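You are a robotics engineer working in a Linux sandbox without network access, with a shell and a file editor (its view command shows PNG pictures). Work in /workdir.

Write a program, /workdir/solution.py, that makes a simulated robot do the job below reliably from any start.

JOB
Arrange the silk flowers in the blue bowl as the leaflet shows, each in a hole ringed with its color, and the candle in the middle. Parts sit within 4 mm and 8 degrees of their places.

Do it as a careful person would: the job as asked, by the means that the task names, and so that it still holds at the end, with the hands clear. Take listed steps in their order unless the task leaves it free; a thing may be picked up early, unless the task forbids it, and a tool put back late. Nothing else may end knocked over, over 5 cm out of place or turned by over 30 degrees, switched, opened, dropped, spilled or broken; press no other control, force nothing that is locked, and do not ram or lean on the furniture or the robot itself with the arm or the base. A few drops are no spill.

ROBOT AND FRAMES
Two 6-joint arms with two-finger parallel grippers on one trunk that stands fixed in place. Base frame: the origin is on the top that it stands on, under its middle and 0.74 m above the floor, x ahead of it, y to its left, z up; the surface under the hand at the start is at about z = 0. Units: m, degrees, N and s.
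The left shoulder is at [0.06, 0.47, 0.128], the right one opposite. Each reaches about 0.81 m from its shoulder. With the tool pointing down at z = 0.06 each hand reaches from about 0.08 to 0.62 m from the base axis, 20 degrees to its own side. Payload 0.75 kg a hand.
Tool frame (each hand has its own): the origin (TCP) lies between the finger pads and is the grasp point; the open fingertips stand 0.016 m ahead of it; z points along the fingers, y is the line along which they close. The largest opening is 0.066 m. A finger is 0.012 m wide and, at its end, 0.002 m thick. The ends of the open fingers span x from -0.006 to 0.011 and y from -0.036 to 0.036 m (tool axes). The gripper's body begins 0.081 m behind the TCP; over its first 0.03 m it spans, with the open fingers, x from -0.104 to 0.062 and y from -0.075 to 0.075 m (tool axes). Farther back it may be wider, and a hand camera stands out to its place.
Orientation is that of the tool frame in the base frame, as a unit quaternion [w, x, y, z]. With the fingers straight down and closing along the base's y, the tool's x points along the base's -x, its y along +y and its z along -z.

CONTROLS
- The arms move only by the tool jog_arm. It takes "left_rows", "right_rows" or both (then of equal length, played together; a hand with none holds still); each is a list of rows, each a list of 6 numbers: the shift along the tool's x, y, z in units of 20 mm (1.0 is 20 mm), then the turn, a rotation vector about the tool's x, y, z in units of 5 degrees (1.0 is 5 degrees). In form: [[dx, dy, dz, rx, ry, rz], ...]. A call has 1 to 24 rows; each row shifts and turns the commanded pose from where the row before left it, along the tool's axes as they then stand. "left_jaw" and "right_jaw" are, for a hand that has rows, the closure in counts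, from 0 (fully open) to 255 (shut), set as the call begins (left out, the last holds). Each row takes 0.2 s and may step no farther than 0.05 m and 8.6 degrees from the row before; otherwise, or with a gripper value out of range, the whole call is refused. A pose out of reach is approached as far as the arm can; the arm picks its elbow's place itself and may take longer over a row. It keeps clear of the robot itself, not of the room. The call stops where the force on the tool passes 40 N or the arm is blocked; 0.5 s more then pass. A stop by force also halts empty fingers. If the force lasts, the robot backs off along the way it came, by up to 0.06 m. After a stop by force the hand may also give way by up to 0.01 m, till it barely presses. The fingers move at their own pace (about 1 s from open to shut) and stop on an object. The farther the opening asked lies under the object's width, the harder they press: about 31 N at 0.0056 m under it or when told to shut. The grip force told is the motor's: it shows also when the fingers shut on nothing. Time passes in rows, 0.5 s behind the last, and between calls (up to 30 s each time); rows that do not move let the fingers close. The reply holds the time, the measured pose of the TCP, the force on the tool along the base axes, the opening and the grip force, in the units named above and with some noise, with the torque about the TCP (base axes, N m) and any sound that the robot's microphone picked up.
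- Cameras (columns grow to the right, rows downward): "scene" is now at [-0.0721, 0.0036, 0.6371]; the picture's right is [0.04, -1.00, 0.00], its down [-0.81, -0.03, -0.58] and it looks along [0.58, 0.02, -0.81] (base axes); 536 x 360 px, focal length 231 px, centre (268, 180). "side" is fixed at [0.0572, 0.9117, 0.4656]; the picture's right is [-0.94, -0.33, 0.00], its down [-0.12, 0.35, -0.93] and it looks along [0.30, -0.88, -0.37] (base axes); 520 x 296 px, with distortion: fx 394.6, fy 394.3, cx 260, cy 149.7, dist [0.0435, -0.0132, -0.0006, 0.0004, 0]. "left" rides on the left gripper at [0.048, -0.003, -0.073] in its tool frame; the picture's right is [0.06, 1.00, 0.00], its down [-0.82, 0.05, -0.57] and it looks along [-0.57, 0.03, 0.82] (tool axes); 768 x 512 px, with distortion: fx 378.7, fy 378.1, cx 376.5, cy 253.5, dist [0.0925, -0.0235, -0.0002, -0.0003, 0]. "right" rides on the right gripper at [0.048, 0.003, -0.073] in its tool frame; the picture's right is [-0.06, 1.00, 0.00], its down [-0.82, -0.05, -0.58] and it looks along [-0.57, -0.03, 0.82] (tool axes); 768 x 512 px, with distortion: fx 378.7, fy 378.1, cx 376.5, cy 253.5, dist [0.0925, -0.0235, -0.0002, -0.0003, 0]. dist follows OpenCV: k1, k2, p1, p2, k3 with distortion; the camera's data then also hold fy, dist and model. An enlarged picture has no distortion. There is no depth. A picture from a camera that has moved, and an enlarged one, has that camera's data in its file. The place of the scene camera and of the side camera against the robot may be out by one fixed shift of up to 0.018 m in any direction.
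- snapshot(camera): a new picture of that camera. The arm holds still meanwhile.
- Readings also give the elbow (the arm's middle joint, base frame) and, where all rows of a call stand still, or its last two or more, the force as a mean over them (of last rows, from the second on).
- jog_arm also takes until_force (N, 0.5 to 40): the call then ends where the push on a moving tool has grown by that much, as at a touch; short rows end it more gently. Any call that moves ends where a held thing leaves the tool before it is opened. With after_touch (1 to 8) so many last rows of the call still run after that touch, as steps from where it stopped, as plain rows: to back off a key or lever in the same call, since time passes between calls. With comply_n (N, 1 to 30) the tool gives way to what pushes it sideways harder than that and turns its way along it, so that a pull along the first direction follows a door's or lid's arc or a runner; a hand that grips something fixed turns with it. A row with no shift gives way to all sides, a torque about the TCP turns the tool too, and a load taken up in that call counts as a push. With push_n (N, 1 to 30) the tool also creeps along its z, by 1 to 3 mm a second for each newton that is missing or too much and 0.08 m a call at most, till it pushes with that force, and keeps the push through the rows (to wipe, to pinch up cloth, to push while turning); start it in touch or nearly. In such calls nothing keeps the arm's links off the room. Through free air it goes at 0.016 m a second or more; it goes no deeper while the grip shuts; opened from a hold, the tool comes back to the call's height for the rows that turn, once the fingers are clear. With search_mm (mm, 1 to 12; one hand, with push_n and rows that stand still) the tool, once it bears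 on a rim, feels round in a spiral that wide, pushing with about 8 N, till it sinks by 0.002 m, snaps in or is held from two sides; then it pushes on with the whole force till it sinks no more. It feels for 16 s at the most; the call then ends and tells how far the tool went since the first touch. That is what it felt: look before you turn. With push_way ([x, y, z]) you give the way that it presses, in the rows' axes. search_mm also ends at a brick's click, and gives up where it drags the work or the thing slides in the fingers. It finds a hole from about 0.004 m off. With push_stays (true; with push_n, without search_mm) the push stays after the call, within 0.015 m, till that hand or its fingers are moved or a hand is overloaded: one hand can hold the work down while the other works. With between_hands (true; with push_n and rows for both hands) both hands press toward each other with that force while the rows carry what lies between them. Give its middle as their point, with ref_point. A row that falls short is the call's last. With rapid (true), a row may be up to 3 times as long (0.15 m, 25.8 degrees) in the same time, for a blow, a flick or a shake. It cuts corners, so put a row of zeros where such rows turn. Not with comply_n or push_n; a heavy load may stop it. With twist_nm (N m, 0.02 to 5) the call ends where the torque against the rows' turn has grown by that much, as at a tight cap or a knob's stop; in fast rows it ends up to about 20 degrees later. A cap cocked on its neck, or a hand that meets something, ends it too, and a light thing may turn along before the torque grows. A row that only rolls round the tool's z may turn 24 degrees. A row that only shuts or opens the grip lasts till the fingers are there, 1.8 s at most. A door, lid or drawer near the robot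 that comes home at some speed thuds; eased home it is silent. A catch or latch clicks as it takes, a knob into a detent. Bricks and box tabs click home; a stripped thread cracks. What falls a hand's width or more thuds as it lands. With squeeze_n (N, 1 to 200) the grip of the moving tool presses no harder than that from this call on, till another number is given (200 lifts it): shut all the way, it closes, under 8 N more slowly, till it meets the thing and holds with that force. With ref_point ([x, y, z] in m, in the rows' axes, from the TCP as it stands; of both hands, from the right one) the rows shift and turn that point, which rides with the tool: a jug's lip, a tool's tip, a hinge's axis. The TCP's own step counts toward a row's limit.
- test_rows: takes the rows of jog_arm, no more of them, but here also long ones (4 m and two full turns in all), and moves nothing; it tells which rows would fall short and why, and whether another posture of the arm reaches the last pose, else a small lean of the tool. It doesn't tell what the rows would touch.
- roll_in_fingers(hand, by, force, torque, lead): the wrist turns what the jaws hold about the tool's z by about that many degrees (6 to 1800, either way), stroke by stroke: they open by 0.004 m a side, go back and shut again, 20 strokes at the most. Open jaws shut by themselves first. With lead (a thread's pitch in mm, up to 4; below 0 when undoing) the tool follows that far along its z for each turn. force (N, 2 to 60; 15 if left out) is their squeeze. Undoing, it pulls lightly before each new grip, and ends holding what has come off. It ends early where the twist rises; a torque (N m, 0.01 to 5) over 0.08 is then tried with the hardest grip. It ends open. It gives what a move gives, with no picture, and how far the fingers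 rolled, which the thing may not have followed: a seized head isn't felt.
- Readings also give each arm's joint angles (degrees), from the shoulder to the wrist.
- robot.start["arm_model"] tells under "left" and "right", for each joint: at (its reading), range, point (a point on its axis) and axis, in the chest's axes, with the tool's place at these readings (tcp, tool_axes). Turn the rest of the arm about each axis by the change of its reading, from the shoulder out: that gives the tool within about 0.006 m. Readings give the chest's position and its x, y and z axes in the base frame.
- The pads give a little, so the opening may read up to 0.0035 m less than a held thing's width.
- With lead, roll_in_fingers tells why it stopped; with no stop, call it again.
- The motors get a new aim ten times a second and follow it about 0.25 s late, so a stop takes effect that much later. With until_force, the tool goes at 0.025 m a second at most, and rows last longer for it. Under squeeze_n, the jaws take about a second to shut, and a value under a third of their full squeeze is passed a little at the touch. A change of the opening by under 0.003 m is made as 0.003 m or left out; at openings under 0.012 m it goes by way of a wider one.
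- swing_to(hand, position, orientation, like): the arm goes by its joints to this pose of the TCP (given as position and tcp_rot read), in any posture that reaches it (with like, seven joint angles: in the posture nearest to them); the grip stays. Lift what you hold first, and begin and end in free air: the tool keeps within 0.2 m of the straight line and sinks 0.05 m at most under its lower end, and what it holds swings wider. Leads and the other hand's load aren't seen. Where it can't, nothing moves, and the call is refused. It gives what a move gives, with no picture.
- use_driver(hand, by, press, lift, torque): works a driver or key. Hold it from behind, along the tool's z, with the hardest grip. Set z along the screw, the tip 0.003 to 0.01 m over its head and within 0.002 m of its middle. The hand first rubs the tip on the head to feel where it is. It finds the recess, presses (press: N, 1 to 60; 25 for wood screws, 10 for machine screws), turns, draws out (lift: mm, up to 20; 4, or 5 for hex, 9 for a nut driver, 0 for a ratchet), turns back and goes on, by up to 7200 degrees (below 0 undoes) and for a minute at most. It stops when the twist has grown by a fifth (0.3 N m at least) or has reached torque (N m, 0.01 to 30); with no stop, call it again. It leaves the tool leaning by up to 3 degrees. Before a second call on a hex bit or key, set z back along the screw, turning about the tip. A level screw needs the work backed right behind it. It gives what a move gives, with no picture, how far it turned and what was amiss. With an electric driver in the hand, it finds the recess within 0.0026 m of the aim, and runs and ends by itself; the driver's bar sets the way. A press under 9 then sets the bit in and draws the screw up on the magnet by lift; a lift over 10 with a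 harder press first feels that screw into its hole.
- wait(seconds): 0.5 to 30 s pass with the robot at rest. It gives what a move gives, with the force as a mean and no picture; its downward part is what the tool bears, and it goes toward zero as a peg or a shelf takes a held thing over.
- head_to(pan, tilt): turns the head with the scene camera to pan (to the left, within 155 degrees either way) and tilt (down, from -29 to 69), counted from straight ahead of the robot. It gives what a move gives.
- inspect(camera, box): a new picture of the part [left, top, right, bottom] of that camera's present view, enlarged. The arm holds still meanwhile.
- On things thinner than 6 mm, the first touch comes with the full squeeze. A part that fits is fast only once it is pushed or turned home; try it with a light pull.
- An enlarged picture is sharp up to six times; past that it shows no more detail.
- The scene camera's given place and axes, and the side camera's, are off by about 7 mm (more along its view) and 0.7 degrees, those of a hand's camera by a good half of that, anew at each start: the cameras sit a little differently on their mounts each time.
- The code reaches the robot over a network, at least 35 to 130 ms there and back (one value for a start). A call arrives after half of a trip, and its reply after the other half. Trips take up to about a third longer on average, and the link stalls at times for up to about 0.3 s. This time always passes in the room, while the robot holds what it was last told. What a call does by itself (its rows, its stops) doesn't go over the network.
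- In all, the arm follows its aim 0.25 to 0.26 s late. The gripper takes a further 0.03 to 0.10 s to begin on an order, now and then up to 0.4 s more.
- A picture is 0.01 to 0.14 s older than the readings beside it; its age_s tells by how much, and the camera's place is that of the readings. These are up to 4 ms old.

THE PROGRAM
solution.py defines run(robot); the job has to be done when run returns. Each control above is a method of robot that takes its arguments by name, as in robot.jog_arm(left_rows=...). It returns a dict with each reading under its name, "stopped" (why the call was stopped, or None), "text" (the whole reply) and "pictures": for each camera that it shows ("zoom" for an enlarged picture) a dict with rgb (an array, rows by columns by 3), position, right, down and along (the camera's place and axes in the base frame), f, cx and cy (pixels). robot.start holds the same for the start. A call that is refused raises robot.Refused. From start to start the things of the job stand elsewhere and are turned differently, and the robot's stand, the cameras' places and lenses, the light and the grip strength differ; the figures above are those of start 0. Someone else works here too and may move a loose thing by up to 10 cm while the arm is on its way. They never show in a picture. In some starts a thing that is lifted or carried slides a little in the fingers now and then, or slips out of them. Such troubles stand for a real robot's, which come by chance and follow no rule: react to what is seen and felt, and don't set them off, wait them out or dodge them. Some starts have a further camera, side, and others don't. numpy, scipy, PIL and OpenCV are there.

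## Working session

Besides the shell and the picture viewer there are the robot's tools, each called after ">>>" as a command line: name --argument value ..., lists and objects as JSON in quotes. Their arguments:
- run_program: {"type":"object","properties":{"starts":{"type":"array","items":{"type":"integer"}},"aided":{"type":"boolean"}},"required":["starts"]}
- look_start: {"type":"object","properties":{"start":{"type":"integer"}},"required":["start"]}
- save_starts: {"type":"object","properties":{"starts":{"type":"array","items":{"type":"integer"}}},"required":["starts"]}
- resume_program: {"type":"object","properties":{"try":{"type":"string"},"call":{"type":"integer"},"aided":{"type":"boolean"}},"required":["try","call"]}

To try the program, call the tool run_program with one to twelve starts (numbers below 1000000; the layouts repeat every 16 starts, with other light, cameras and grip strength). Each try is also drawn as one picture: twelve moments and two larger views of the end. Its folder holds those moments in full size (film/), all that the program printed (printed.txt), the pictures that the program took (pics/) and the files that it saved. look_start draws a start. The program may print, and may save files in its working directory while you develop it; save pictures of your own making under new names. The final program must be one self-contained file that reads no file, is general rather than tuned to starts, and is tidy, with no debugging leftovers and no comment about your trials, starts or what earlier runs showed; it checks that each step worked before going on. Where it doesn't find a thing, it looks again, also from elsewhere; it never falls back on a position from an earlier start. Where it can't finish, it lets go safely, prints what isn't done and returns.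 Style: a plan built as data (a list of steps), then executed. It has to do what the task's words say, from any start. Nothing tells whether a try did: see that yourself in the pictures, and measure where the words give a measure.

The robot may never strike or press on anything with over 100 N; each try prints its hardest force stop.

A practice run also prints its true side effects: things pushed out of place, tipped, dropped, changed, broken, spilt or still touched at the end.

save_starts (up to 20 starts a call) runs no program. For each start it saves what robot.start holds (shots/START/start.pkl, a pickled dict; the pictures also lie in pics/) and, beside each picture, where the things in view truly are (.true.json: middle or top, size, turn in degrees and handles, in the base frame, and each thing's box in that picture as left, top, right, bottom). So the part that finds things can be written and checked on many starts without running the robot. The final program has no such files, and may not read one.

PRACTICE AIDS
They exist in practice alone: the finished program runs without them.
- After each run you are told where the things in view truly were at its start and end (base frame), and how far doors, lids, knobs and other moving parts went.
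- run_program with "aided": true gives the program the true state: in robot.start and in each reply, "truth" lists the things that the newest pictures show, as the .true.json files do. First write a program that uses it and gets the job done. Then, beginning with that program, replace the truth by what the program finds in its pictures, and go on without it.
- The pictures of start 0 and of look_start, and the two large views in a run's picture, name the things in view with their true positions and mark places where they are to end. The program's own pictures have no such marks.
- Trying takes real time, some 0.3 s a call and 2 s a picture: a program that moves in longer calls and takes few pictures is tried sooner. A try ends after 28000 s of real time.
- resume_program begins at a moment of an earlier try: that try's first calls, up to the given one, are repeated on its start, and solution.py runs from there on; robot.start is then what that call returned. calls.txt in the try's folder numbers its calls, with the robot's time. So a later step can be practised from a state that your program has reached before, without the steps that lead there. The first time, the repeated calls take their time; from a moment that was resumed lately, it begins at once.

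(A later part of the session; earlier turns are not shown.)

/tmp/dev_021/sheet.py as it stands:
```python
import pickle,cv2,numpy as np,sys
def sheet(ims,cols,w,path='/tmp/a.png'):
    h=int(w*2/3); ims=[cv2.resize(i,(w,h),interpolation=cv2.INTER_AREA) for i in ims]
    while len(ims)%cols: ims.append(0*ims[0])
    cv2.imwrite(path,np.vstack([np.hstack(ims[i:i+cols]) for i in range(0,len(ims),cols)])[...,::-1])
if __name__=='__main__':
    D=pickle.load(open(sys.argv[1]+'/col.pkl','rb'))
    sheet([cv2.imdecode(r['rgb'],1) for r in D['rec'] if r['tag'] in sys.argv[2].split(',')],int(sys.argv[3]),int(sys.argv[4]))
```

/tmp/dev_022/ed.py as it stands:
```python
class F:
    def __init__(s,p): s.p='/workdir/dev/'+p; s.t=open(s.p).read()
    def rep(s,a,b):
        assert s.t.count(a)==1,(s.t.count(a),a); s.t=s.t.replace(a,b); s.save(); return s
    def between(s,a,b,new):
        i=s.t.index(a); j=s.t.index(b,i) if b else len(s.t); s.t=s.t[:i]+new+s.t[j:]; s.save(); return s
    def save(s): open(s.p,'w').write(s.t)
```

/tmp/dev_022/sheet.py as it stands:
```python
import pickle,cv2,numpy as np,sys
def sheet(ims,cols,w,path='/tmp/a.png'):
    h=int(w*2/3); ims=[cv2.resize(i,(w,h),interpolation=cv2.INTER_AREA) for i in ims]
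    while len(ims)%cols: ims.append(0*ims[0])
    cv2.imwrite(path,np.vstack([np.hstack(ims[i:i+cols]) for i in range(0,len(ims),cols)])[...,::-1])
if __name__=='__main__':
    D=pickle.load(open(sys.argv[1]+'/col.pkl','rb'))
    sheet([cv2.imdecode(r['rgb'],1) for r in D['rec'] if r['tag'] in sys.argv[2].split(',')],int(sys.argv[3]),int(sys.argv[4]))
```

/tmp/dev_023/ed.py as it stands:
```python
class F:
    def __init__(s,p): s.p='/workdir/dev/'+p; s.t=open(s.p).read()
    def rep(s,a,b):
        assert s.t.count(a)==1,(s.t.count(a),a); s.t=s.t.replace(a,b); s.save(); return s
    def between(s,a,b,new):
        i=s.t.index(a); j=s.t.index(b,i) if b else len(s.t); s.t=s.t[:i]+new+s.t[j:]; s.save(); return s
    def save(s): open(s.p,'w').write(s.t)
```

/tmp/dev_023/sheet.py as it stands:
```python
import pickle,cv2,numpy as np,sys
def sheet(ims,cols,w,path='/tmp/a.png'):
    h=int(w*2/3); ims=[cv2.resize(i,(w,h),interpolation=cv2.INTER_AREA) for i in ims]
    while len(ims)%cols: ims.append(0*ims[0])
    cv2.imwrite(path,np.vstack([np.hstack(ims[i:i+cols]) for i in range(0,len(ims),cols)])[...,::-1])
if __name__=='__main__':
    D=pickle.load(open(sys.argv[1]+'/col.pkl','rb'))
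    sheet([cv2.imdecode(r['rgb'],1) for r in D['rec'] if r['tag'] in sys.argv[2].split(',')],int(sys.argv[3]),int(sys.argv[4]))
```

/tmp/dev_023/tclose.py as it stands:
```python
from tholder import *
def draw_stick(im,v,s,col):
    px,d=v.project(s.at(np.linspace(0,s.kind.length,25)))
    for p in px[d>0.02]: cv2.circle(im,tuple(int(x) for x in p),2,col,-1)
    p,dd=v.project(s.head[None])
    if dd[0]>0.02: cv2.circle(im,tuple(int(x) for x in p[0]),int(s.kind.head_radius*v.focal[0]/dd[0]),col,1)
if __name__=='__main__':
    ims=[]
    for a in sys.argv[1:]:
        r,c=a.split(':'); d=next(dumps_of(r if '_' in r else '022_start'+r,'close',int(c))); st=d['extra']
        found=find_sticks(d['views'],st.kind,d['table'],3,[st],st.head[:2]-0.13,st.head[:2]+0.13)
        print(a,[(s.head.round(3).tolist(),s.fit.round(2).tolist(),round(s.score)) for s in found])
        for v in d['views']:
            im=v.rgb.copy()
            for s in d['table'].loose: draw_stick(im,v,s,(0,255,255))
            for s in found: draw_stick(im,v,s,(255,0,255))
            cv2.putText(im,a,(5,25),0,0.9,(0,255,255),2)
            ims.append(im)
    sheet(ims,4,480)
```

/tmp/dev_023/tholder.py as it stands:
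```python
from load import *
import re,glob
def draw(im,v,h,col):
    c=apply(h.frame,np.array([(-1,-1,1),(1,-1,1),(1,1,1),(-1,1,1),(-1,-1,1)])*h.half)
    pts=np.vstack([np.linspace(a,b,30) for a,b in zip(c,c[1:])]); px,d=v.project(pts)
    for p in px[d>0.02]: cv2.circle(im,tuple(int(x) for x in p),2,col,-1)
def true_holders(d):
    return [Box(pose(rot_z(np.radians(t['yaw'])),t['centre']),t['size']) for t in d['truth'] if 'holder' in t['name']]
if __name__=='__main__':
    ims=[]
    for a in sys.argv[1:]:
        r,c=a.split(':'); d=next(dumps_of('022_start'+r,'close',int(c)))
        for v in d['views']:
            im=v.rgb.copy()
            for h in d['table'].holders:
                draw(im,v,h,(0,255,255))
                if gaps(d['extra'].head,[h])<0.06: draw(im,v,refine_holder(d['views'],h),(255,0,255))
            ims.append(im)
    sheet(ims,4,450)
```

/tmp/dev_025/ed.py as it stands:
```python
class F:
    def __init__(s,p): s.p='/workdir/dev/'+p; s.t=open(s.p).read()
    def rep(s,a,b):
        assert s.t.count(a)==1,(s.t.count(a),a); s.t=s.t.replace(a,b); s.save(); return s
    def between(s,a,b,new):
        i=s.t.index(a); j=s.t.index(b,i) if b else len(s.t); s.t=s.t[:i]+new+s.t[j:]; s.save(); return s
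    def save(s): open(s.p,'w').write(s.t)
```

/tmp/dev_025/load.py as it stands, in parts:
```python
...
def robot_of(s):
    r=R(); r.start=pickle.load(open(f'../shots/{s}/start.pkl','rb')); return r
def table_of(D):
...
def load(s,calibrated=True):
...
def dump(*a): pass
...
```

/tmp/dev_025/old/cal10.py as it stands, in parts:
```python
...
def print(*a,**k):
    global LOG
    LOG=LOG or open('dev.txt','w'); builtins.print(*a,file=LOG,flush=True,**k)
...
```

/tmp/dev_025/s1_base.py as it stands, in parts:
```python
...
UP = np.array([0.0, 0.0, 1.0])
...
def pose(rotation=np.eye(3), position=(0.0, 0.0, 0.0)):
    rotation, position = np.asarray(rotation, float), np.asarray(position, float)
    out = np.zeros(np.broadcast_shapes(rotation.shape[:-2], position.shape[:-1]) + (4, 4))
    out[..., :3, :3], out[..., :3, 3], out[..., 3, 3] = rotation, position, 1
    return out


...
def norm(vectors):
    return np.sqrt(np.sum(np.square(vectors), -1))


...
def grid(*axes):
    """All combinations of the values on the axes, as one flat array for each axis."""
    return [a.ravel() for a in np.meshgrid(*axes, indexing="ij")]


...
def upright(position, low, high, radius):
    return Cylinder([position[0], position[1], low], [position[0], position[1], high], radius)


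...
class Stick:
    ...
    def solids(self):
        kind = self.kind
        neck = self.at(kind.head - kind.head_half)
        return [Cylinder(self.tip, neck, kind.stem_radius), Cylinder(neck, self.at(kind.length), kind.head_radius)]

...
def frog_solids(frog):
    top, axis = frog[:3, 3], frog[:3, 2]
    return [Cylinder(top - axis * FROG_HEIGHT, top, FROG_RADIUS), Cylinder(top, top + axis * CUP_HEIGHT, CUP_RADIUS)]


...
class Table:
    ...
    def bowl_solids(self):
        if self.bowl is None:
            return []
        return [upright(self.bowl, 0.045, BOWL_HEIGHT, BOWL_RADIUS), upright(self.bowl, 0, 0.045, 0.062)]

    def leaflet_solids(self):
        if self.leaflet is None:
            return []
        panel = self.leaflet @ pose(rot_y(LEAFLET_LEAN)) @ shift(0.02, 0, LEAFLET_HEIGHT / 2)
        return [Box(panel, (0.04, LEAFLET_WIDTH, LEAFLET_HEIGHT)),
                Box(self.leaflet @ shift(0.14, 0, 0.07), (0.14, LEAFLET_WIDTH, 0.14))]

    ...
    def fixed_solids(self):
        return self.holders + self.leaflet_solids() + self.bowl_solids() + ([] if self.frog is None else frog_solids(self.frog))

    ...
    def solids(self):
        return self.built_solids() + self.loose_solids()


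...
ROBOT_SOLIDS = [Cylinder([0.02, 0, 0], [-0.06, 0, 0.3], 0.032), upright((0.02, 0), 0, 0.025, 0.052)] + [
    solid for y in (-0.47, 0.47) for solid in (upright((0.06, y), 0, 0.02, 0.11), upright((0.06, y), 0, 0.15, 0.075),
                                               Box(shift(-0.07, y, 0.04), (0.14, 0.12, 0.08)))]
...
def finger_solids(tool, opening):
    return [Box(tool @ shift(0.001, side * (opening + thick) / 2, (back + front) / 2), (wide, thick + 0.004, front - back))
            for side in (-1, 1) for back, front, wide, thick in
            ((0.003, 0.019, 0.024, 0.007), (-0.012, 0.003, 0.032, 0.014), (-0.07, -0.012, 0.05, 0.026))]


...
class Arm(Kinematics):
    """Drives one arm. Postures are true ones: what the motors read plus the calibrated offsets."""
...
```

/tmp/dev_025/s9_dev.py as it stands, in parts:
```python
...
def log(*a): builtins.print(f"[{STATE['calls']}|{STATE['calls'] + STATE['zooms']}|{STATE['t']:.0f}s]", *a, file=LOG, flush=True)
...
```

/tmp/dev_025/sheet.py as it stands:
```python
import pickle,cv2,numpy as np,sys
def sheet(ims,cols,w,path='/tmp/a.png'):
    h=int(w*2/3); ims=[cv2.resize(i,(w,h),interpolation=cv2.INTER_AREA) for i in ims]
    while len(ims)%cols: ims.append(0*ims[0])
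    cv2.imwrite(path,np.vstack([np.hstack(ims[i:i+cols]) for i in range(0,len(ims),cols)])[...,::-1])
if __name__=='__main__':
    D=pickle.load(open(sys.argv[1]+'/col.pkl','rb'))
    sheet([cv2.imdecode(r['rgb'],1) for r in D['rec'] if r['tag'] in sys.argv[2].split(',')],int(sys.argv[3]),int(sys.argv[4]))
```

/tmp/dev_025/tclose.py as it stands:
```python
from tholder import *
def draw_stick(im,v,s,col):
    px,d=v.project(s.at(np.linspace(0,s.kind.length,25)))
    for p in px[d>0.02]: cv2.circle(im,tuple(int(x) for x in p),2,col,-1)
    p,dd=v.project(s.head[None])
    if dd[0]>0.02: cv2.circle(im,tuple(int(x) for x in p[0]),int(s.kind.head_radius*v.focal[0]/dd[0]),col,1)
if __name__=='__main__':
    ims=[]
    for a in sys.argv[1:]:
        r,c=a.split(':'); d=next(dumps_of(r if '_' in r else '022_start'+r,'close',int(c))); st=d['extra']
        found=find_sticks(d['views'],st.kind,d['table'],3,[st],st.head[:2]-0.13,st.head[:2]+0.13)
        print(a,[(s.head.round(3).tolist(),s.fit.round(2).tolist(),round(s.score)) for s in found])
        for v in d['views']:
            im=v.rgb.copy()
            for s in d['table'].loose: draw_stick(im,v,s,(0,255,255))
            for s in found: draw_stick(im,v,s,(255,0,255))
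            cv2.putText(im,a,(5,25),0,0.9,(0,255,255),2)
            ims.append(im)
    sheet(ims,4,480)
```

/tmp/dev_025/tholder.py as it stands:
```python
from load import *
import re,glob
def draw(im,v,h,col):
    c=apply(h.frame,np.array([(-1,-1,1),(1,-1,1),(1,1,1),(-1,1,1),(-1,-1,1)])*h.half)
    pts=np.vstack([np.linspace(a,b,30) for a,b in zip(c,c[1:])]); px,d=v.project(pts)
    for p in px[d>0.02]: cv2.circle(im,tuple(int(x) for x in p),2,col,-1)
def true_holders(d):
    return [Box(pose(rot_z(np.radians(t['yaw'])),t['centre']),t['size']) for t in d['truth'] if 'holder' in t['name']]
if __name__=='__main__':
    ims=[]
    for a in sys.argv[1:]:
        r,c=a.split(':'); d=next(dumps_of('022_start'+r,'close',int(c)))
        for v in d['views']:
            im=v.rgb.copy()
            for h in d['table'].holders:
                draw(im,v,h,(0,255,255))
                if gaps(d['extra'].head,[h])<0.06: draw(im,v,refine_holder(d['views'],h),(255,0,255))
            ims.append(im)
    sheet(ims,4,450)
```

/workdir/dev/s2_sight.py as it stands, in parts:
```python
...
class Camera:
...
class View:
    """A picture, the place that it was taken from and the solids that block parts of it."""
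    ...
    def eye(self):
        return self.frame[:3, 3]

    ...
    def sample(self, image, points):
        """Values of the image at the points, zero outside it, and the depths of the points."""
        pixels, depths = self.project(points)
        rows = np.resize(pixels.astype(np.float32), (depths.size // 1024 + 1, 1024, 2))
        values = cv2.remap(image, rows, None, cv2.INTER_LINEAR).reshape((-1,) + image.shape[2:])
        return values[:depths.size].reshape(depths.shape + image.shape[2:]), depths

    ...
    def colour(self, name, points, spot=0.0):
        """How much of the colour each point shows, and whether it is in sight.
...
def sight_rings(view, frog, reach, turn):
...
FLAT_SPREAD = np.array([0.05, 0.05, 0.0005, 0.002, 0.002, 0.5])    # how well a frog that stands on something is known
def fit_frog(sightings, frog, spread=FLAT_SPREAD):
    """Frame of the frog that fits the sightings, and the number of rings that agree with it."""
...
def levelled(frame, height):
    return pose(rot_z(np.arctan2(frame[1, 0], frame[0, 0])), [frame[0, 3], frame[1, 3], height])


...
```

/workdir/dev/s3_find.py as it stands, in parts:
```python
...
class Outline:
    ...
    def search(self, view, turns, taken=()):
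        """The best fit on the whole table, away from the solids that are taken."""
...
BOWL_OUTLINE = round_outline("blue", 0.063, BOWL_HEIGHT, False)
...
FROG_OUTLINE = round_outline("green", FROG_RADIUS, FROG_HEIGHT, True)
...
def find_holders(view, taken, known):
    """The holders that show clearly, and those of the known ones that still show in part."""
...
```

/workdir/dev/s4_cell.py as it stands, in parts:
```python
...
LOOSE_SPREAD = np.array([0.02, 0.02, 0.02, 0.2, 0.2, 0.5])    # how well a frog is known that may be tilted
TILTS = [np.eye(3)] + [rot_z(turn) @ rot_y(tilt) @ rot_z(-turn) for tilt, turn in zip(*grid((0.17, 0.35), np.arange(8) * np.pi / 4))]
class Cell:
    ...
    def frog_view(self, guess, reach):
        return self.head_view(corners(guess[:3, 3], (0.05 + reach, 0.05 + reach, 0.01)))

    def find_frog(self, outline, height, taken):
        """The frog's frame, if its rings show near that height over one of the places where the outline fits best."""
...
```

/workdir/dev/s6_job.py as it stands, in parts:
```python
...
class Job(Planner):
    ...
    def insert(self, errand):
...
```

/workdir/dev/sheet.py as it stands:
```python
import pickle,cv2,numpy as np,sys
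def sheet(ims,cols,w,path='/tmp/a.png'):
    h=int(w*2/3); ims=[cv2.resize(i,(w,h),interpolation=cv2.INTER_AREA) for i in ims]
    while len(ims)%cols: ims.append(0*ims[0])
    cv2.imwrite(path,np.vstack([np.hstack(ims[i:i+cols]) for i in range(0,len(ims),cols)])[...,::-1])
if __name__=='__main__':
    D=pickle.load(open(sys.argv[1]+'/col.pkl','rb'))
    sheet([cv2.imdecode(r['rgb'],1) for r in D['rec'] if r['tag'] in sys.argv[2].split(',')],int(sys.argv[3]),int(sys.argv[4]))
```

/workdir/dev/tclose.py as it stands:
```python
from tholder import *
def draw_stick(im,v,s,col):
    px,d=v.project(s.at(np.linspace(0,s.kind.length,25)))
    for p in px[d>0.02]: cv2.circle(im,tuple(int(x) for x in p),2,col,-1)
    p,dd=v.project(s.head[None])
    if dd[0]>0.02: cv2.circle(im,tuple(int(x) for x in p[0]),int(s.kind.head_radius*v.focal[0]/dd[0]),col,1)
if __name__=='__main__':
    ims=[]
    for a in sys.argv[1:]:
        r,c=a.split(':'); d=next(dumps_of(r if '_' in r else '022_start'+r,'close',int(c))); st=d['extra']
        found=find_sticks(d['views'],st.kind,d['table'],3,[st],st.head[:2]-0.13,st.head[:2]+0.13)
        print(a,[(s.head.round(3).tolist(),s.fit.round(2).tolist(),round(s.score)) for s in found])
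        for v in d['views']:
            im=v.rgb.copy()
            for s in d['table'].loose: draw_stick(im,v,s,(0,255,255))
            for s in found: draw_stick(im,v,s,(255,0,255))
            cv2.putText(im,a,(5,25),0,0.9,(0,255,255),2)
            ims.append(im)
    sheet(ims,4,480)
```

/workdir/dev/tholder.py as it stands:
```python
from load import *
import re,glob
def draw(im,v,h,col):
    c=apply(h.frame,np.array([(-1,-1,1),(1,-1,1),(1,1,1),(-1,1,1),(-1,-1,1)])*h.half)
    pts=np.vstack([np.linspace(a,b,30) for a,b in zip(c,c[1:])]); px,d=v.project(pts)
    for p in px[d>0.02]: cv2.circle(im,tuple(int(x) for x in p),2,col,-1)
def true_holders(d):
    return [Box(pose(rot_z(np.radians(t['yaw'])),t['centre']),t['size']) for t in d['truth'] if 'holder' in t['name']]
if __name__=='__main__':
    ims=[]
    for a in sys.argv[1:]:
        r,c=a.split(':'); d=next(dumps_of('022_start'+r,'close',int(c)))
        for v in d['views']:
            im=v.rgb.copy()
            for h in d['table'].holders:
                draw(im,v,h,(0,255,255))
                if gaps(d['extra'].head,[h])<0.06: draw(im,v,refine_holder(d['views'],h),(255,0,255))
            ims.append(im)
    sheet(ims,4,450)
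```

```bash
cd /workdir/dev; grep -v "path\|approach\|advance" ../runs/031_start128/dev.txt | awk -F'[[|]' '$2>=312 && $2<=340 || $2>=731 && $2<=780' | cut -c1-200; grep -v "path\|approach\|advance" ../runs/031_start130/dev.txt | awk -F'[[|]' '$2>=60 && $2<=200' | grep -v survey| cut -c1-160; python tclose.py 031_start128:738 031_start133:485
```

```text
[316|356|549s]   pushed 27.5 True [-6.4  4.3  6.7] 0.0315
[318|358|553s]    seated red rose 60 frog [0.4291 0.1474 0.0738]
[319|359|553s]     shows left red rose 1.0 1.0 77.0
[319|359|553s] STEP set red rose 2 0
[319|359|553s]   plan red rose take [-inf -inf] put [4. 4.] both [[-inf, -inf], [-inf, -inf]]
[326|366|570s]    holder [ 0.427 -0.127] moved [-3.3 -1.1] -0.5
[326|366|570s]    close rose mid [ 0.511 -0.244  0.016] axis [-0.51  0.84  0.2 ] fit [0.99 0.95 0.99] score 58
[326|366|570s]   plan red rose take [2.1] put [4. 4.] both [[-inf, -inf]]
[326|366|570s]   errand right lean -120 at 0.103 hole None [ 0.489  -0.2076  0.0226]
[330|370|582s]     shows right red rose 1.0 1.0 103.0
[337|377|592s]   at grasp [ 1.8 -1.2 -2.5] [-3.8 -1.2 -0.1]
[338|378|594s]   grip 0.0065 0.032
[339|379|597s] SETBACK Setback('the fingers did not close on the red rose') 
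[339|379|597s] STEP set red rose 2 1
[731|813|1321s]     shows right yellow tulip 1.0 1.0 71.0
[731|813|1321s] STEP set the candle 0
[731|813|1321s]   plan candle take [4.] put [4.] both [[8.0]]
[738|820|1338s] SETBACK Setback('the candle is not where it was seen') 
[738|820|1338s] STEP set the candle 1
[743|826|1345s]   track 4 [0.0007 0.0415 0.0644] 0.0
[743|826|1345s]   leaflet [0.5819 0.1796] 0.5994226504594852 holders [array([ 0.3216, -0.1287]), array([ 0.4251, -0.1265]), array([0.4415, 0.4556])]
[748|832|1353s]     shows scene white chrysanthemum 0.97 1.0 26.0
[748|832|1353s]     shows left white chrysanthemum 0.47 0.375 57.0
[748|832|1353s]     shows left white chrysanthemum 0.69 0.5 87.0
[748|832|1353s]   review white chrysanthemum 120 [True, None, None] True
[748|832|1353s]     shows scene white chrysanthemum 0.86 0.875 55.0
[748|832|1353s]     shows left white chrysanthemum 0.97 0.875 19.0
[748|832|1353s]     shows left white chrysanthemum 0.93 1.0 35.0
[748|832|1353s]   review white chrysanthemum 0 [True, True, True] True
[748|832|1353s]     shows scene yellow tulip 1.0 1.0 65.0
[748|832|1353s]     shows left yellow tulip 0.99 1.0 62.0
[748|832|1353s]     shows left yellow tulip 0.88 0.875 66.0
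[748|832|1353s]   review yellow tulip 270 [True, True, True] True
[748|832|1353s]     shows scene yellow tulip 0.88 1.0 45.0
[748|832|1353s]     shows left yellow tulip 0.82 1.0 29.0
[748|832|1353s]     shows left yellow tulip 1.0 1.0 65.0
[748|832|1353s]   review yellow tulip 30 [True, True, True] True
[748|832|1353s]     shows scene red rose 0.97 1.0 54.0
[748|832|1353s]     shows left red rose 0.62 0.375 73.0
[748|832|1353s]     shows left red rose 0.75 0.625 87.0
[748|832|1353s]   review red rose 180 [True, None, None] True
[748|832|1353s]     shows scene yellow tulip 0.89 1.0 45.0
[748|832|1353s]     shows left yellow tulip 1.0 1.0 64.0
[748|832|1353s]     shows left yellow tulip 1.0 1.0 86.0
[748|832|1353s]   review yellow tulip 150 [True, True, True] True
[748|832|1353s]     shows scene white chrysanthemum 0.75 0.5 72.0
[748|832|1353s]     shows left white chrysanthemum 0.65 0.25 72.0
[748|832|1353s]     shows left white chrysanthemum 0.77 1.0 70.0
[748|832|1353s]   review white chrysanthemum 240 [None, None, True] True
[748|832|1353s]     shows scene red rose 1.0 1.0 27.0
[748|832|1353s]     shows left red rose 1.0 1.0 25.0
[748|832|1353s]     shows left red rose 0.76 1.0 69.0
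[748|832|1353s]   review red rose 60 [True, True, True] True
[748|832|1353s]     shows scene red rose 0.75 0.625 72.0
[748|832|1353s]     shows left red rose 1.0 1.0 54.0
[748|832|1353s]     shows left red rose 1.0 1.0 36.0
[748|832|1353s]   review red rose 300 [None, True, True] True
[773|863|1396s]    survey candl mid [0.432 0.522 0.104] axis [ 0.03 -0.    1.  ] fit [0.85 0.   0.99] score 51
[773|863|1396s]   plan candle take [4.] put [4.] both [[8.0]]
[778|868|1408s]    close candl mid [0.432 0.522 0.101] axis [0.   0.01 1.  ] fit [0.71 0.   0.68] score 26
[778|868|1408s]   plan candle take [4.4] put [4.5] both [[8.8]]
[778|868|1408s]   errand left lean 20 at 0.165 hole 0 [0.4325 0.522  0.1713]
[63|79|123s]   recess [0.3543 0.0213 0.0711] 0.96139103
[67|83|134s]   frog by hand 7 [ 0.1 -0.  -0.2] 0.6
[73|89|143s]   at grasp [-0.7 -1.2 -0.1] [ 0.7 -0.5  1.5]
[74|90|145s]   grip 0.0263 0.0274
[77|94|151s]   bowl under frog 8.391844749450684 8.450000000000001
[78|95|151s]   frog by hand 5 [ 0.3  0.1 -0.4] 1.9
[82|99|156s]   frog by hand 5 [-0.3  0.2  0.2] 0.4
[88|105|165s]   frog down [ 1.4  3.6 12.1] True [-6.1 12.5 12. ]
[90|107|167s]   frog by hand 3 [-0.1 -0.8  3.4] 0.8
[94|111|172s]   frog by hand 3 [-0.1  0.2  0.4] 0.3
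[98|115|178s]   frog down [ 1.4  1.9 19.1] True [ 1.3  5.5 15.6]
[100|117|180s]   frog by hand 3 [0.1 0.2 1.2] 0.9
[104|121|185s]   frog by hand 3 [-0.  -0.5  0.3] 0.1
[108|125|191s]   frog down [ 1.4  0.1 21.2] True [-0.1  3.  14.5]
[110|127|193s]   frog by hand 3 [ 0.   0.2 -0.3] 1.3
[114|131|198s]   frog by hand 3 [ 0.  -0.2 -0.2] 0.5
[118|135|204s]   frog down [ 1.9 -0.3 19.9] True [ 4.4 -1.9 15. ]
[119|136|206s] SETBACK Setback('the frog does not come to rest in the bowl') 
[119|136|206s] STEP put the frog into the bowl 1
[138|155|242s]   bowl [0.3564 0.0209] 0.8239348729451497
[139|157|242s]   frog [0.2887 0.1721 0.03  ] [0.2972 0.1768 0.031 ] [ 0.0036 -0.0031  1.    ] 8
[139|157|242s]   leaflet [0.5818 0.0757] 0.9979410416040665 holders [array([ 0.2956, -0.2592]), array([ 0.4232, -0.2312]), array([0.436 , 0.3296])]
[145|169|242s]   frog plan [11.7 11.7 11.7 11.  11.2 11.  11.7 11.7] 18.670341292504343 left [-0.0885 -0.2432 -0.9659] 119.99999999999999
[149|173|254s]   recess [0.3537 0.0213 0.071 ] 0.9352353
[152|176|260s]   frog by hand 7 [-0.1  0.3 -0.2] 0.7
[158|182|269s]   at grasp [-0.8 -0.6 -0.5] [0.7 0.9 1. ]
[159|183|272s]   grip 0.0274 0.0274
[163|188|283s]   bowl under frog 7.085902214050293 7.15
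[164|189|283s]   frog by hand 5 [-2.  -0.8 -0.1] 2.8
[171|196|294s]   frog by hand 5 [ 0.1 -0.1 -0.1] 0.2
[178|203|304s]   frog down [ 0.7 -0.   0.5] True [-3.2  3.6 12.3]
[181|206|309s]   frog by hand 8 [0.8 0.1 0.6] 0.4
[181|206|309s] STEP calibrate on the frog in the bowl and find the flowers 0
031_start128:738 []
031_start133:485 []
```

View /tmp/a.png

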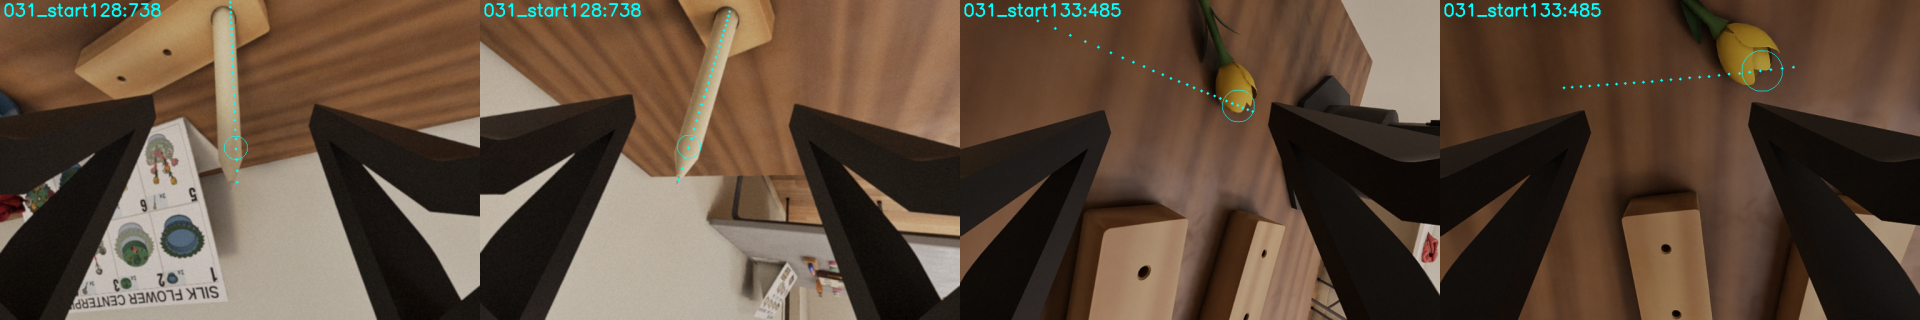

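```bash
cd /workdir/dev; cat > /tmp/e.py <<'EOF'
from ed import F
f=F('s4_cell.py')
f.between('    def find_frog(self','    def track_frog','''    def find_frog(self, outline, height, taken):
        """The frog's frame, if its rings show near that height over one of the places where the outline fits best."""
        table = self.table
        turned = np.eye(3) if table.frog is None else levelled(table.frog, 0)[:3, :3]
        may_be_tilted = self.stands and not table.filled
        tilts, spread = (TILTS, LOOSE_SPREAD) if may_be_tilted else (TILTS[:1], FLAT_SPREAD)
        best, most = None, max(2, 4 - len(table.filled))
        for _ in range(3):
            place = outline.search(self.overview, [0], ROBOT_SOLIDS + taken)[0][:3, 3] + UP * height
            view = self.frog_view(pose(position=place), 0.03)
            for tilt in tilts:
                frog = pose(tilt @ turned, place)
                for reach, turn in ((0.03, 60), (0.004, 4)):
                    sighting = sight_rings(view, frog, reach, turn)
                    frog, agreeing = fit_frog([sighting], frog, spread)
                if not self.stands:    # the camera itself may still be some centimetres out
                    agreeing = fit_frog([sighting], frog, LOOSE_SPREAD)[1]
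                log('  frog', place, frog[:3, 3], frog[:3, 2], agreeing)  #DEV
                if agreeing > most:
                    best, most = frog, agreeing
                if most >= max(3, 7 - len(table.filled)):
                    return best
            taken = taken + [upright(place, 0, 0.1, 0.01)]
        return best

''')
EOF
PYTHONPATH=. python /tmp/e.py; grep -h "\]   frog \[" ../runs/0{19,2,3}*/dev.txt | awk '{print $NF}' | sort -n | uniq -c; grep "\]   frog \[" ../runs/0{19,2,3}*/dev.txt | awk '$NF>=4 && $NF<7' | grep -v start131 | cut -c9-140 | head -40
```

```text
      3 1
     35 2
      6 3
      4 4
     31 5
     23 6
      1 7
     60 8
      6 9
023_start80/dev.txt:[9|10|13s]   frog [0.2459 0.4054 0.03  ] [0.2544 0.4141 0.0381] [-0.0013 -0.0029  1.    ] 6
023_start80/dev.txt:[14|18|15s]   frog [0.2402 0.4015 0.03  ] [0.2511 0.4128 0.0332] [-0.0015 -0.0024  1.    ] 5
023_start88/dev.txt:[9|10|12s]   frog [0.2378 0.3343 0.03  ] [0.2464 0.3414 0.0274] [0.0023 0.0024 1.    ] 5
023_start88/dev.txt:[14|18|14s]   frog [0.2391 0.3332 0.03  ] [0.2473 0.3408 0.028 ] [0.0024 0.0018 1.    ] 5grep: ../runs/019*/dev.txt: No such file or directory
grep: ../runs/019*/dev.txt: No such file or directory
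```

>>> save_starts --starts '[1000,1001,1002,1003,1004,1005,1006,1007,1008,1009,1010,1011,1012,1013,1014,1015,1016,1017,1018,1019]'

```text
shots/1000: start.pkl, pics/000_scene.true.json, pics/000_right.true.json, pics/000_left.true.json, pics/000_side.true.json
shots/1001: start.pkl, pics/000_scene.true.json, pics/000_right.true.json, pics/000_left.true.json, pics/000_side.true.json
shots/1002: start.pkl, pics/000_scene.true.json, pics/000_right.true.json, pics/000_left.true.json, pics/000_side.true.json
shots/1003: start.pkl, pics/000_scene.true.json, pics/000_right.true.json, pics/000_left.true.json, pics/000_side.true.json
shots/1004: start.pkl, pics/000_scene.true.json, pics/000_right.true.json, pics/000_left.true.json, pics/000_side.true.json
shots/1005: start.pkl, pics/000_scene.true.json, pics/000_right.true.json, pics/000_left.true.json, pics/000_side.true.json
shots/1006: start.pkl, pics/000_scene.true.json, pics/000_right.true.json, pics/000_left.true.json, pics/000_side.true.json
shots/1007: start.pkl, pics/000_scene.true.json, pics/000_right.true.json, pics/000_left.true.json, pics/000_side.true.json
shots/1008: start.pkl, pics/000_scene.true.json, pics/000_right.true.json, pics/000_left.true.json, pics/000_side.true.json
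shots/1009: start.pkl, pics/000_scene.true.json, pics/000_right.true.json, pics/000_left.true.json, pics/000_side.true.json
shots/1010: start.pkl, pics/000_scene.true.json, pics/000_right.true.json, pics/000_left.true.json, pics/000_side.true.json
shots/1011: start.pkl, pics/000_scene.true.json, pics/000_right.true.json, pics/000_left.true.json, pics/000_side.true.json
shots/1012: start.pkl, pics/000_scene.true.json, pics/000_right.true.json, pics/000_left.true.json, pics/000_side.true.json
shots/1013: start.pkl, pics/000_scene.true.json, pics/000_right.true.json, pics/000_left.true.json, pics/000_side.true.json
shots/1014: start.pkl, pics/000_scene.true.json, pics/000_right.true.json, pics/000_left.true.json, pics/000_side.true.json
shots/1015: start.pkl, pics/000_scene.true.json, pics/000_right.true.json, pics/000_left.true.json, pics/000_side.true.json
shots/1016: start.pkl, pics/000_scene.true.json, pics/000_right.true.json, pics/000_left.true.json, pics/000_side.true.json
shots/1017: start.pkl, pics/000_scene.true.json, pics/000_right.true.json, pics/000_left.true.json, pics/000_side.true.json
shots/1018: start.pkl, pics/000_scene.true.json, pics/000_right.true.json, pics/000_left.true.json, pics/000_side.true.json
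shots/1019: start.pkl, pics/000_scene.true.json, pics/000_right.true.json, pics/000_left.true.json, pics/000_side.true.json
```

>>> save_starts --starts '[1020,1021,1022,1023,1024,1025,1026,1027,1028,1029,1030,1031,1032,1033,1034,1035,1036,1037,1038,1039]'

```text
shots/1020: start.pkl, pics/000_scene.true.json, pics/000_right.true.json, pics/000_left.true.json, pics/000_side.true.json
shots/1021: start.pkl, pics/000_scene.true.json, pics/000_right.true.json, pics/000_left.true.json, pics/000_side.true.json
shots/1022: start.pkl, pics/000_scene.true.json, pics/000_right.true.json, pics/000_left.true.json, pics/000_side.true.json
shots/1023: start.pkl, pics/000_scene.true.json, pics/000_right.true.json, pics/000_left.true.json, pics/000_side.true.json
shots/1024: start.pkl, pics/000_scene.true.json, pics/000_right.true.json, pics/000_left.true.json, pics/000_side.true.json
shots/1025: start.pkl, pics/000_scene.true.json, pics/000_right.true.json, pics/000_left.true.json, pics/000_side.true.json
shots/1026: start.pkl, pics/000_scene.true.json, pics/000_right.true.json, pics/000_left.true.json, pics/000_side.true.json
shots/1027: start.pkl, pics/000_scene.true.json, pics/000_right.true.json, pics/000_left.true.json, pics/000_side.true.json
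shots/1028: start.pkl, pics/000_scene.true.json, pics/000_right.true.json, pics/000_left.true.json, pics/000_side.true.json
shots/1029: start.pkl, pics/000_scene.true.json, pics/000_right.true.json, pics/000_left.true.json, pics/000_side.true.json
shots/1030: start.pkl, pics/000_scene.true.json, pics/000_right.true.json, pics/000_left.true.json, pics/000_side.true.json
shots/1031: start.pkl, pics/000_scene.true.json, pics/000_right.true.json, pics/000_left.true.json, pics/000_side.true.json
shots/1032: start.pkl, pics/000_scene.true.json, pics/000_right.true.json, pics/000_left.true.json, pics/000_side.true.json
shots/1033: start.pkl, pics/000_scene.true.json, pics/000_right.true.json, pics/000_left.true.json, pics/000_side.true.json
shots/1034: start.pkl, pics/000_scene.true.json, pics/000_right.true.json, pics/000_left.true.json, pics/000_side.true.json
shots/1035: start.pkl, pics/000_scene.true.json, pics/000_right.true.json, pics/000_left.true.json, pics/000_side.true.json
shots/1036: start.pkl, pics/000_scene.true.json, pics/000_right.true.json, pics/000_left.true.json, pics/000_side.true.json
shots/1037: start.pkl, pics/000_scene.true.json, pics/000_right.true.json, pics/000_left.true.json, pics/000_side.true.json
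shots/1038: start.pkl, pics/000_scene.true.json, pics/000_right.true.json, pics/000_left.true.json, pics/000_side.true.json
shots/1039: start.pkl, pics/000_scene.true.json, pics/000_right.true.json, pics/000_left.true.json, pics/000_side.true.json
```

>>> save_starts --starts '[1040,1041,1042,1043,1044,1045,1046,1047,1048,1049,1050,1051,1052,1053,1054,1055,1056,1057,1058,1059]'

```text
shots/1040: start.pkl, pics/000_scene.true.json, pics/000_right.true.json, pics/000_left.true.json, pics/000_side.true.json
shots/1041: start.pkl, pics/000_scene.true.json, pics/000_right.true.json, pics/000_left.true.json, pics/000_side.true.json
shots/1042: start.pkl, pics/000_scene.true.json, pics/000_right.true.json, pics/000_left.true.json, pics/000_side.true.json
shots/1043: start.pkl, pics/000_scene.true.json, pics/000_right.true.json, pics/000_left.true.json, pics/000_side.true.json
shots/1044: start.pkl, pics/000_scene.true.json, pics/000_right.true.json, pics/000_left.true.json, pics/000_side.true.json
shots/1045: start.pkl, pics/000_scene.true.json, pics/000_right.true.json, pics/000_left.true.json, pics/000_side.true.json
shots/1046: start.pkl, pics/000_scene.true.json, pics/000_right.true.json, pics/000_left.true.json, pics/000_side.true.json
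shots/1047: start.pkl, pics/000_scene.true.json, pics/000_right.true.json, pics/000_left.true.json, pics/000_side.true.json
shots/1048: start.pkl, pics/000_scene.true.json, pics/000_right.true.json, pics/000_left.true.json, pics/000_side.true.json
shots/1049: start.pkl, pics/000_scene.true.json, pics/000_right.true.json, pics/000_left.true.json, pics/000_side.true.json
shots/1050: start.pkl, pics/000_scene.true.json, pics/000_right.true.json, pics/000_left.true.json, pics/000_side.true.json
shots/1051: start.pkl, pics/000_scene.true.json, pics/000_right.true.json, pics/000_left.true.json, pics/000_side.true.json
shots/1052: start.pkl, pics/000_scene.true.json, pics/000_right.true.json, pics/000_left.true.json, pics/000_side.true.json
shots/1053: start.pkl, pics/000_scene.true.json, pics/000_right.true.json, pics/000_left.true.json, pics/000_side.true.json
shots/1054: start.pkl, pics/000_scene.true.json, pics/000_right.true.json, pics/000_left.true.json, pics/000_side.true.json
shots/1055: start.pkl, pics/000_scene.true.json, pics/000_right.true.json, pics/000_left.true.json, pics/000_side.true.json
shots/1056: start.pkl, pics/000_scene.true.json, pics/000_right.true.json, pics/000_left.true.json, pics/000_side.true.json
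shots/1057: start.pkl, pics/000_scene.true.json, pics/000_right.true.json, pics/000_left.true.json, pics/000_side.true.json
shots/1058: start.pkl, pics/000_scene.true.json, pics/000_right.true.json, pics/000_left.true.json, pics/000_side.true.json
shots/1059: start.pkl, pics/000_scene.true.json, pics/000_right.true.json, pics/000_left.true.json, pics/000_side.true.json
```

>>> save_starts --starts '[1060,1061,1062,1063,1064,1065,1066,1067,1068,1069,1070,1071,1072,1073,1074,1075,1076,1077,1078,1079]'

```text
shots/1060: start.pkl, pics/000_scene.true.json, pics/000_right.true.json, pics/000_left.true.json, pics/000_side.true.json
shots/1061: start.pkl, pics/000_scene.true.json, pics/000_right.true.json, pics/000_left.true.json, pics/000_side.true.json
shots/1062: start.pkl, pics/000_scene.true.json, pics/000_right.true.json, pics/000_left.true.json, pics/000_side.true.json
shots/1063: start.pkl, pics/000_scene.true.json, pics/000_right.true.json, pics/000_left.true.json, pics/000_side.true.json
shots/1064: start.pkl, pics/000_scene.true.json, pics/000_right.true.json, pics/000_left.true.json, pics/000_side.true.json
shots/1065: start.pkl, pics/000_scene.true.json, pics/000_right.true.json, pics/000_left.true.json, pics/000_side.true.json
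shots/1066: start.pkl, pics/000_scene.true.json, pics/000_right.true.json, pics/000_left.true.json, pics/000_side.true.json
shots/1067: start.pkl, pics/000_scene.true.json, pics/000_right.true.json, pics/000_left.true.json, pics/000_side.true.json
shots/1068: start.pkl, pics/000_scene.true.json, pics/000_right.true.json, pics/000_left.true.json, pics/000_side.true.json
shots/1069: start.pkl, pics/000_scene.true.json, pics/000_right.true.json, pics/000_left.true.json, pics/000_side.true.json
shots/1070: start.pkl, pics/000_scene.true.json, pics/000_right.true.json, pics/000_left.true.json, pics/000_side.true.json
shots/1071: start.pkl, pics/000_scene.true.json, pics/000_right.true.json, pics/000_left.true.json, pics/000_side.true.json
shots/1072: start.pkl, pics/000_scene.true.json, pics/000_right.true.json, pics/000_left.true.json, pics/000_side.true.json
shots/1073: start.pkl, pics/000_scene.true.json, pics/000_right.true.json, pics/000_left.true.json, pics/000_side.true.json
shots/1074: start.pkl, pics/000_scene.true.json, pics/000_right.true.json, pics/000_left.true.json, pics/000_side.true.json
shots/1075: start.pkl, pics/000_scene.true.json, pics/000_right.true.json, pics/000_left.true.json, pics/000_side.true.json
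shots/1076: start.pkl, pics/000_scene.true.json, pics/000_right.true.json, pics/000_left.true.json, pics/000_side.true.json
shots/1077: start.pkl, pics/000_scene.true.json, pics/000_right.true.json, pics/000_left.true.json, pics/000_side.true.json
shots/1078: start.pkl, pics/000_scene.true.json, pics/000_right.true.json, pics/000_left.true.json, pics/000_side.true.json
shots/1079: start.pkl, pics/000_scene.true.json, pics/000_right.true.json, pics/000_left.true.json, pics/000_side.true.json
```

>>> save_starts --starts '[1080,1081,1082,1083,1084,1085,1086,1087,1088,1089,1090,1091,1092,1093,1094,1095,1096,1097,1098,1099]'

```text
shots/1080: start.pkl, pics/000_scene.true.json, pics/000_right.true.json, pics/000_left.true.json, pics/000_side.true.json
shots/1081: start.pkl, pics/000_scene.true.json, pics/000_right.true.json, pics/000_left.true.json, pics/000_side.true.json
shots/1082: start.pkl, pics/000_scene.true.json, pics/000_right.true.json, pics/000_left.true.json, pics/000_side.true.json
shots/1083: start.pkl, pics/000_scene.true.json, pics/000_right.true.json, pics/000_left.true.json, pics/000_side.true.json
shots/1084: start.pkl, pics/000_scene.true.json, pics/000_right.true.json, pics/000_left.true.json, pics/000_side.true.json
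shots/1085: start.pkl, pics/000_scene.true.json, pics/000_right.true.json, pics/000_left.true.json, pics/000_side.true.json
shots/1086: start.pkl, pics/000_scene.true.json, pics/000_right.true.json, pics/000_left.true.json, pics/000_side.true.json
shots/1087: start.pkl, pics/000_scene.true.json, pics/000_right.true.json, pics/000_left.true.json, pics/000_side.true.json
shots/1088: start.pkl, pics/000_scene.true.json, pics/000_right.true.json, pics/000_left.true.json, pics/000_side.true.json
shots/1089: start.pkl, pics/000_scene.true.json, pics/000_right.true.json, pics/000_left.true.json, pics/000_side.true.json
shots/1090: start.pkl, pics/000_scene.true.json, pics/000_right.true.json, pics/000_left.true.json, pics/000_side.true.json
shots/1091: start.pkl, pics/000_scene.true.json, pics/000_right.true.json, pics/000_left.true.json, pics/000_side.true.json
shots/1092: start.pkl, pics/000_scene.true.json, pics/000_right.true.json, pics/000_left.true.json, pics/000_side.true.json
shots/1093: start.pkl, pics/000_scene.true.json, pics/000_right.true.json, pics/000_left.true.json, pics/000_side.true.json
shots/1094: start.pkl, pics/000_scene.true.json, pics/000_right.true.json, pics/000_left.true.json, pics/000_side.true.json
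shots/1095: start.pkl, pics/000_scene.true.json, pics/000_right.true.json, pics/000_left.true.json, pics/000_side.true.json
shots/1096: start.pkl, pics/000_scene.true.json, pics/000_right.true.json, pics/000_left.true.json, pics/000_side.true.json
shots/1097: start.pkl, pics/000_scene.true.json, pics/000_right.true.json, pics/000_left.true.json, pics/000_side.true.json
shots/1098: start.pkl, pics/000_scene.true.json, pics/000_right.true.json, pics/000_left.true.json, pics/000_side.true.json
shots/1099: start.pkl, pics/000_scene.true.json, pics/000_right.true.json, pics/000_left.true.json, pics/000_side.true.json
```

```bash
cd /workdir/dev; cat > tstarts.py <<'EOF'
exec(open('/workdir/dev/load.py').read())
np.set_printoptions(precision=2)
out={}
for s in range(int(sys.argv[1]),int(sys.argv[2])):
    r=robot_of(s); arms=[Arm(r,n) for n in ('left','right')]
    cams={a.name:Camera(r,a.name,a) for a in arms}; cams['scene']=Camera(r,'scene')
    T={}
    for n in ('scene','left','right','side'):
        p=f'../shots/{s}/pics/000_{n}.true.json'
        if os.path.exists(p):
            j=json.load(open(p)); j=j['things'] if isinstance(j,dict) else j
            for t in j: T[(t['name'],tuple(np.round(t.get('centre',t.get('middle')),3)))]=t
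    things=list(T.values()); tb=table_of(dict(truth=things))
    bl=ROBOT_SOLIDS+[x for a in arms for x in a.solids(a.q,0.066)]
    v=View(cams['scene'],r.start['pictures']['scene'],bl)
    bowl,bf=BOWL_OUTLINE.search(v,[0],ROBOT_SOLIDS)
    frog,ff=FROG_OUTLINE.search(v,[0],ROBOT_SOLIDS+[upright(tb.bowl,0,0.1,0.05)])
    taken=ROBOT_SOLIDS+tb.bowl_solids()+frog_solids(tb.frog)
    hs=find_holders(v,taken+tb.leaflet_solids(),[])
    herr=[round(min([norm(h.middle-t.middle) for h in hs] or [9])*1000) for t in tb.holders]
    # table tone against pixels that are surely table
    x,y=grid(np.arange(0.02,0.72,0.004),np.arange(-0.6,0.6,0.004)); P=np.stack([x,y,0*x],-1)
    P=P[np.min([norm(P[:,:2]-np.array(t['centre'][:2])) for t in things],0)>0.1]
    dev={}
    for a in arms+[None]:
        n=a.name if a else 'scene'
        w=View(cams[n],r.start['pictures'][n],tb.fixed_solids()+(ROBOT_SOLIDS+finger_solids(a.tool,0.066) if a else bl))
        seen=w.colour('light',P)[1]
        dev[n]=np.median(w.sample(np.moveaxis(w.tones,0,-1).astype(np.float32),P[seen])[0],0) if seen.sum()>50 else np.full(3,np.nan)
    out[s]=dict(bowl=(round(bf,2),round(norm(bowl[:2,3]-tb.bowl)*1000)),frog=(round(ff,2),round(norm(frog[:2,3]-tb.frog[:2,3])*1000)),holders=(len(hs),herr),dev=dev,tone={n:c.table_tone for n,c in cams.items()})
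pickle.dump(out,open(f'/tmp/ts{sys.argv[1]}.pkl','wb'))
EOF
(python tstarts.py 1000 1050 & python tstarts.py 1050 1100; wait) 2>&1 | tail -8; python - <<'EOF'
import pickle,numpy as np
np.set_printoptions(precision=2,suppress=True)
o={**pickle.load(open('/tmp/ts1000.pkl','rb')),**pickle.load(open('/tmp/ts1050.pkl','rb'))}
print('bowl',sorted((v['bowl'],s) for s,v in o.items())[:6],max((v['bowl'][1],s) for s,v in o.items()))
print('frog',sorted((v['frog'],s) for s,v in o.items())[:6],sorted((v['frog'][1],s) for s,v in o.items())[-6:])
print('holders',[(s,v['holders']) for s,v in o.items() if v['holders'][0]!=3 or max(v['holders'][1])>35])
for n in ('scene','left','right'):
    D=np.array([v['dev'][n] for v in o.values()]); T=np.array([v['tone'][n] for v in o.values()])
    print(n,'dev',np.nanpercentile(D,[0,5,50,95,100],axis=0).T.tolist().__repr__()[:0],np.nanpercentile(D,[0,5,50,95,100],axis=0).T,'\ntone',np.percentile(T,[0,5,50,95,100],axis=0).T, np.isnan(D[:,0]).sum())
EOF
```

```text
bowl [((np.float64(0.63), 8), 1082), ((np.float64(0.64), 23), 1088), ((np.float64(0.65), 26), 1056), ((np.float64(0.68), 14), 1072), ((np.float64(0.7), 9), 1040), ((np.float64(0.7), 18), 1019)] (28, 1081)
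frog [((np.float64(0.32), 5), 1089), ((np.float64(0.33), 23), 1021), ((np.float64(0.33), 33), 1088), ((np.float64(0.34), 13), 1019), ((np.float64(0.34), 21), 1064), ((np.float64(0.35), 10), 1091)] [(27, 1044), (28, 1009), (28, 1026), (30, 1027), (30, 1041), (33, 1088)]
holders [(1027, (3, [16, 15, 40])), (1047, (3, [31, 36, 22])), (1064, (2, [20, 18, 529]))]
scene dev  [[-0.    0.01  0.02  0.03  0.04]
 [-0.    0.    0.02  0.03  0.04]
 [-0.23 -0.18 -0.1  -0.03  0.01]] 
tone [[0.25 0.33 0.37 0.42 0.43]
 [0.32 0.34 0.39 0.43 0.44]
 [4.3  4.35 4.5  4.62 4.66]] 0
left dev  [[-0.03 -0.01  0.    0.01  0.01]
 [-0.04 -0.03  0.    0.02  0.03]
 [-0.11 -0.09 -0.02  0.04  0.07]] 
tone [[0.31 0.34 0.39 0.43 0.53]
 [0.28 0.35 0.4  0.43 0.47]
 [4.15 4.26 4.39 4.56 4.69]] 0
right dev  [[-0.02 -0.01  0.02  0.03  0.04]
 [-0.05 -0.02  0.01  0.02  0.03]
 [-0.35 -0.25 -0.07  0.01  0.1 ]] 
tone [[0.31 0.35 0.39 0.43 0.46]
 [0.31 0.37 0.41 0.45 0.45]
 [4.13 4.16 4.31 4.48 4.68]] 0
```

```bash
cd /workdir/dev; python - <<'EOF'
import glob,re,collections
for k in (0,1):
    c=collections.Counter(); low=[]
    for p in sorted(glob.glob('../runs/0[23]*/dev.txt')):
        L=[l for l in open(p) if 'calibrated' in l]
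        if len(L)>k:
            l=L[0 if k==0 else -1]; n=(l.count("('s'"),l.count("('l'"),l.count("('r'")); c[n]+=1
            if sum(n)<(11,9)[k]: low.append((p[8:-8],n))
    print(c,low)
offs=[]
for p in sorted(glob.glob('../runs/0[23]*/dev.txt')):
    L=[l for l in open(p) if 'calibrated' in l]
    if L: offs+=eval(L[-1][L[-1].rindex('[[') :])
import numpy as np
print(np.std(offs,0).round(1),np.abs(offs).max(0))
EOF
python - <<'EOF'
import cv2,sys
sys.path.insert(0,'/workdir/dev')
from sheet import sheet
sheet([cv2.imread(f'/workdir/shots/{s}/pics/000_scene.png')[...,::-1].copy() for s in (1064,1082,1088)],3,600)
EOF
```

```text
Counter({(1, 6, 6): 25, (1, 6, 5): 17, (1, 6, 4): 4, (1, 6, 0): 2, (1, 6, 3): 1, (1, 6, 2): 1, (1, 5, 0): 1, (1, 6, 1): 1, (1, 5, 2): 1, (1, 4, 0): 1, (1, 2, 0): 1}) [('021_start45', (1, 6, 3)), ('021_start54', (1, 6, 2)), ('022_start64', (1, 6, 0)), ('022_start74', (1, 5, 0)), ('023_start80', (1, 6, 1)), ('024_start111', (1, 5, 2)), ('026_start121', (1, 4, 0)), ('031_start124', (1, 2, 0)), ('031_start128', (1, 6, 0))]
Counter({(1, 5, 5): 45, (1, 5, 4): 9, (1, 4, 5): 1}) []
[0.9 0.3 0.3 2.1 1.5 1.8] [2.8 0.8 1.1 4.4 4.8 3.2]
```

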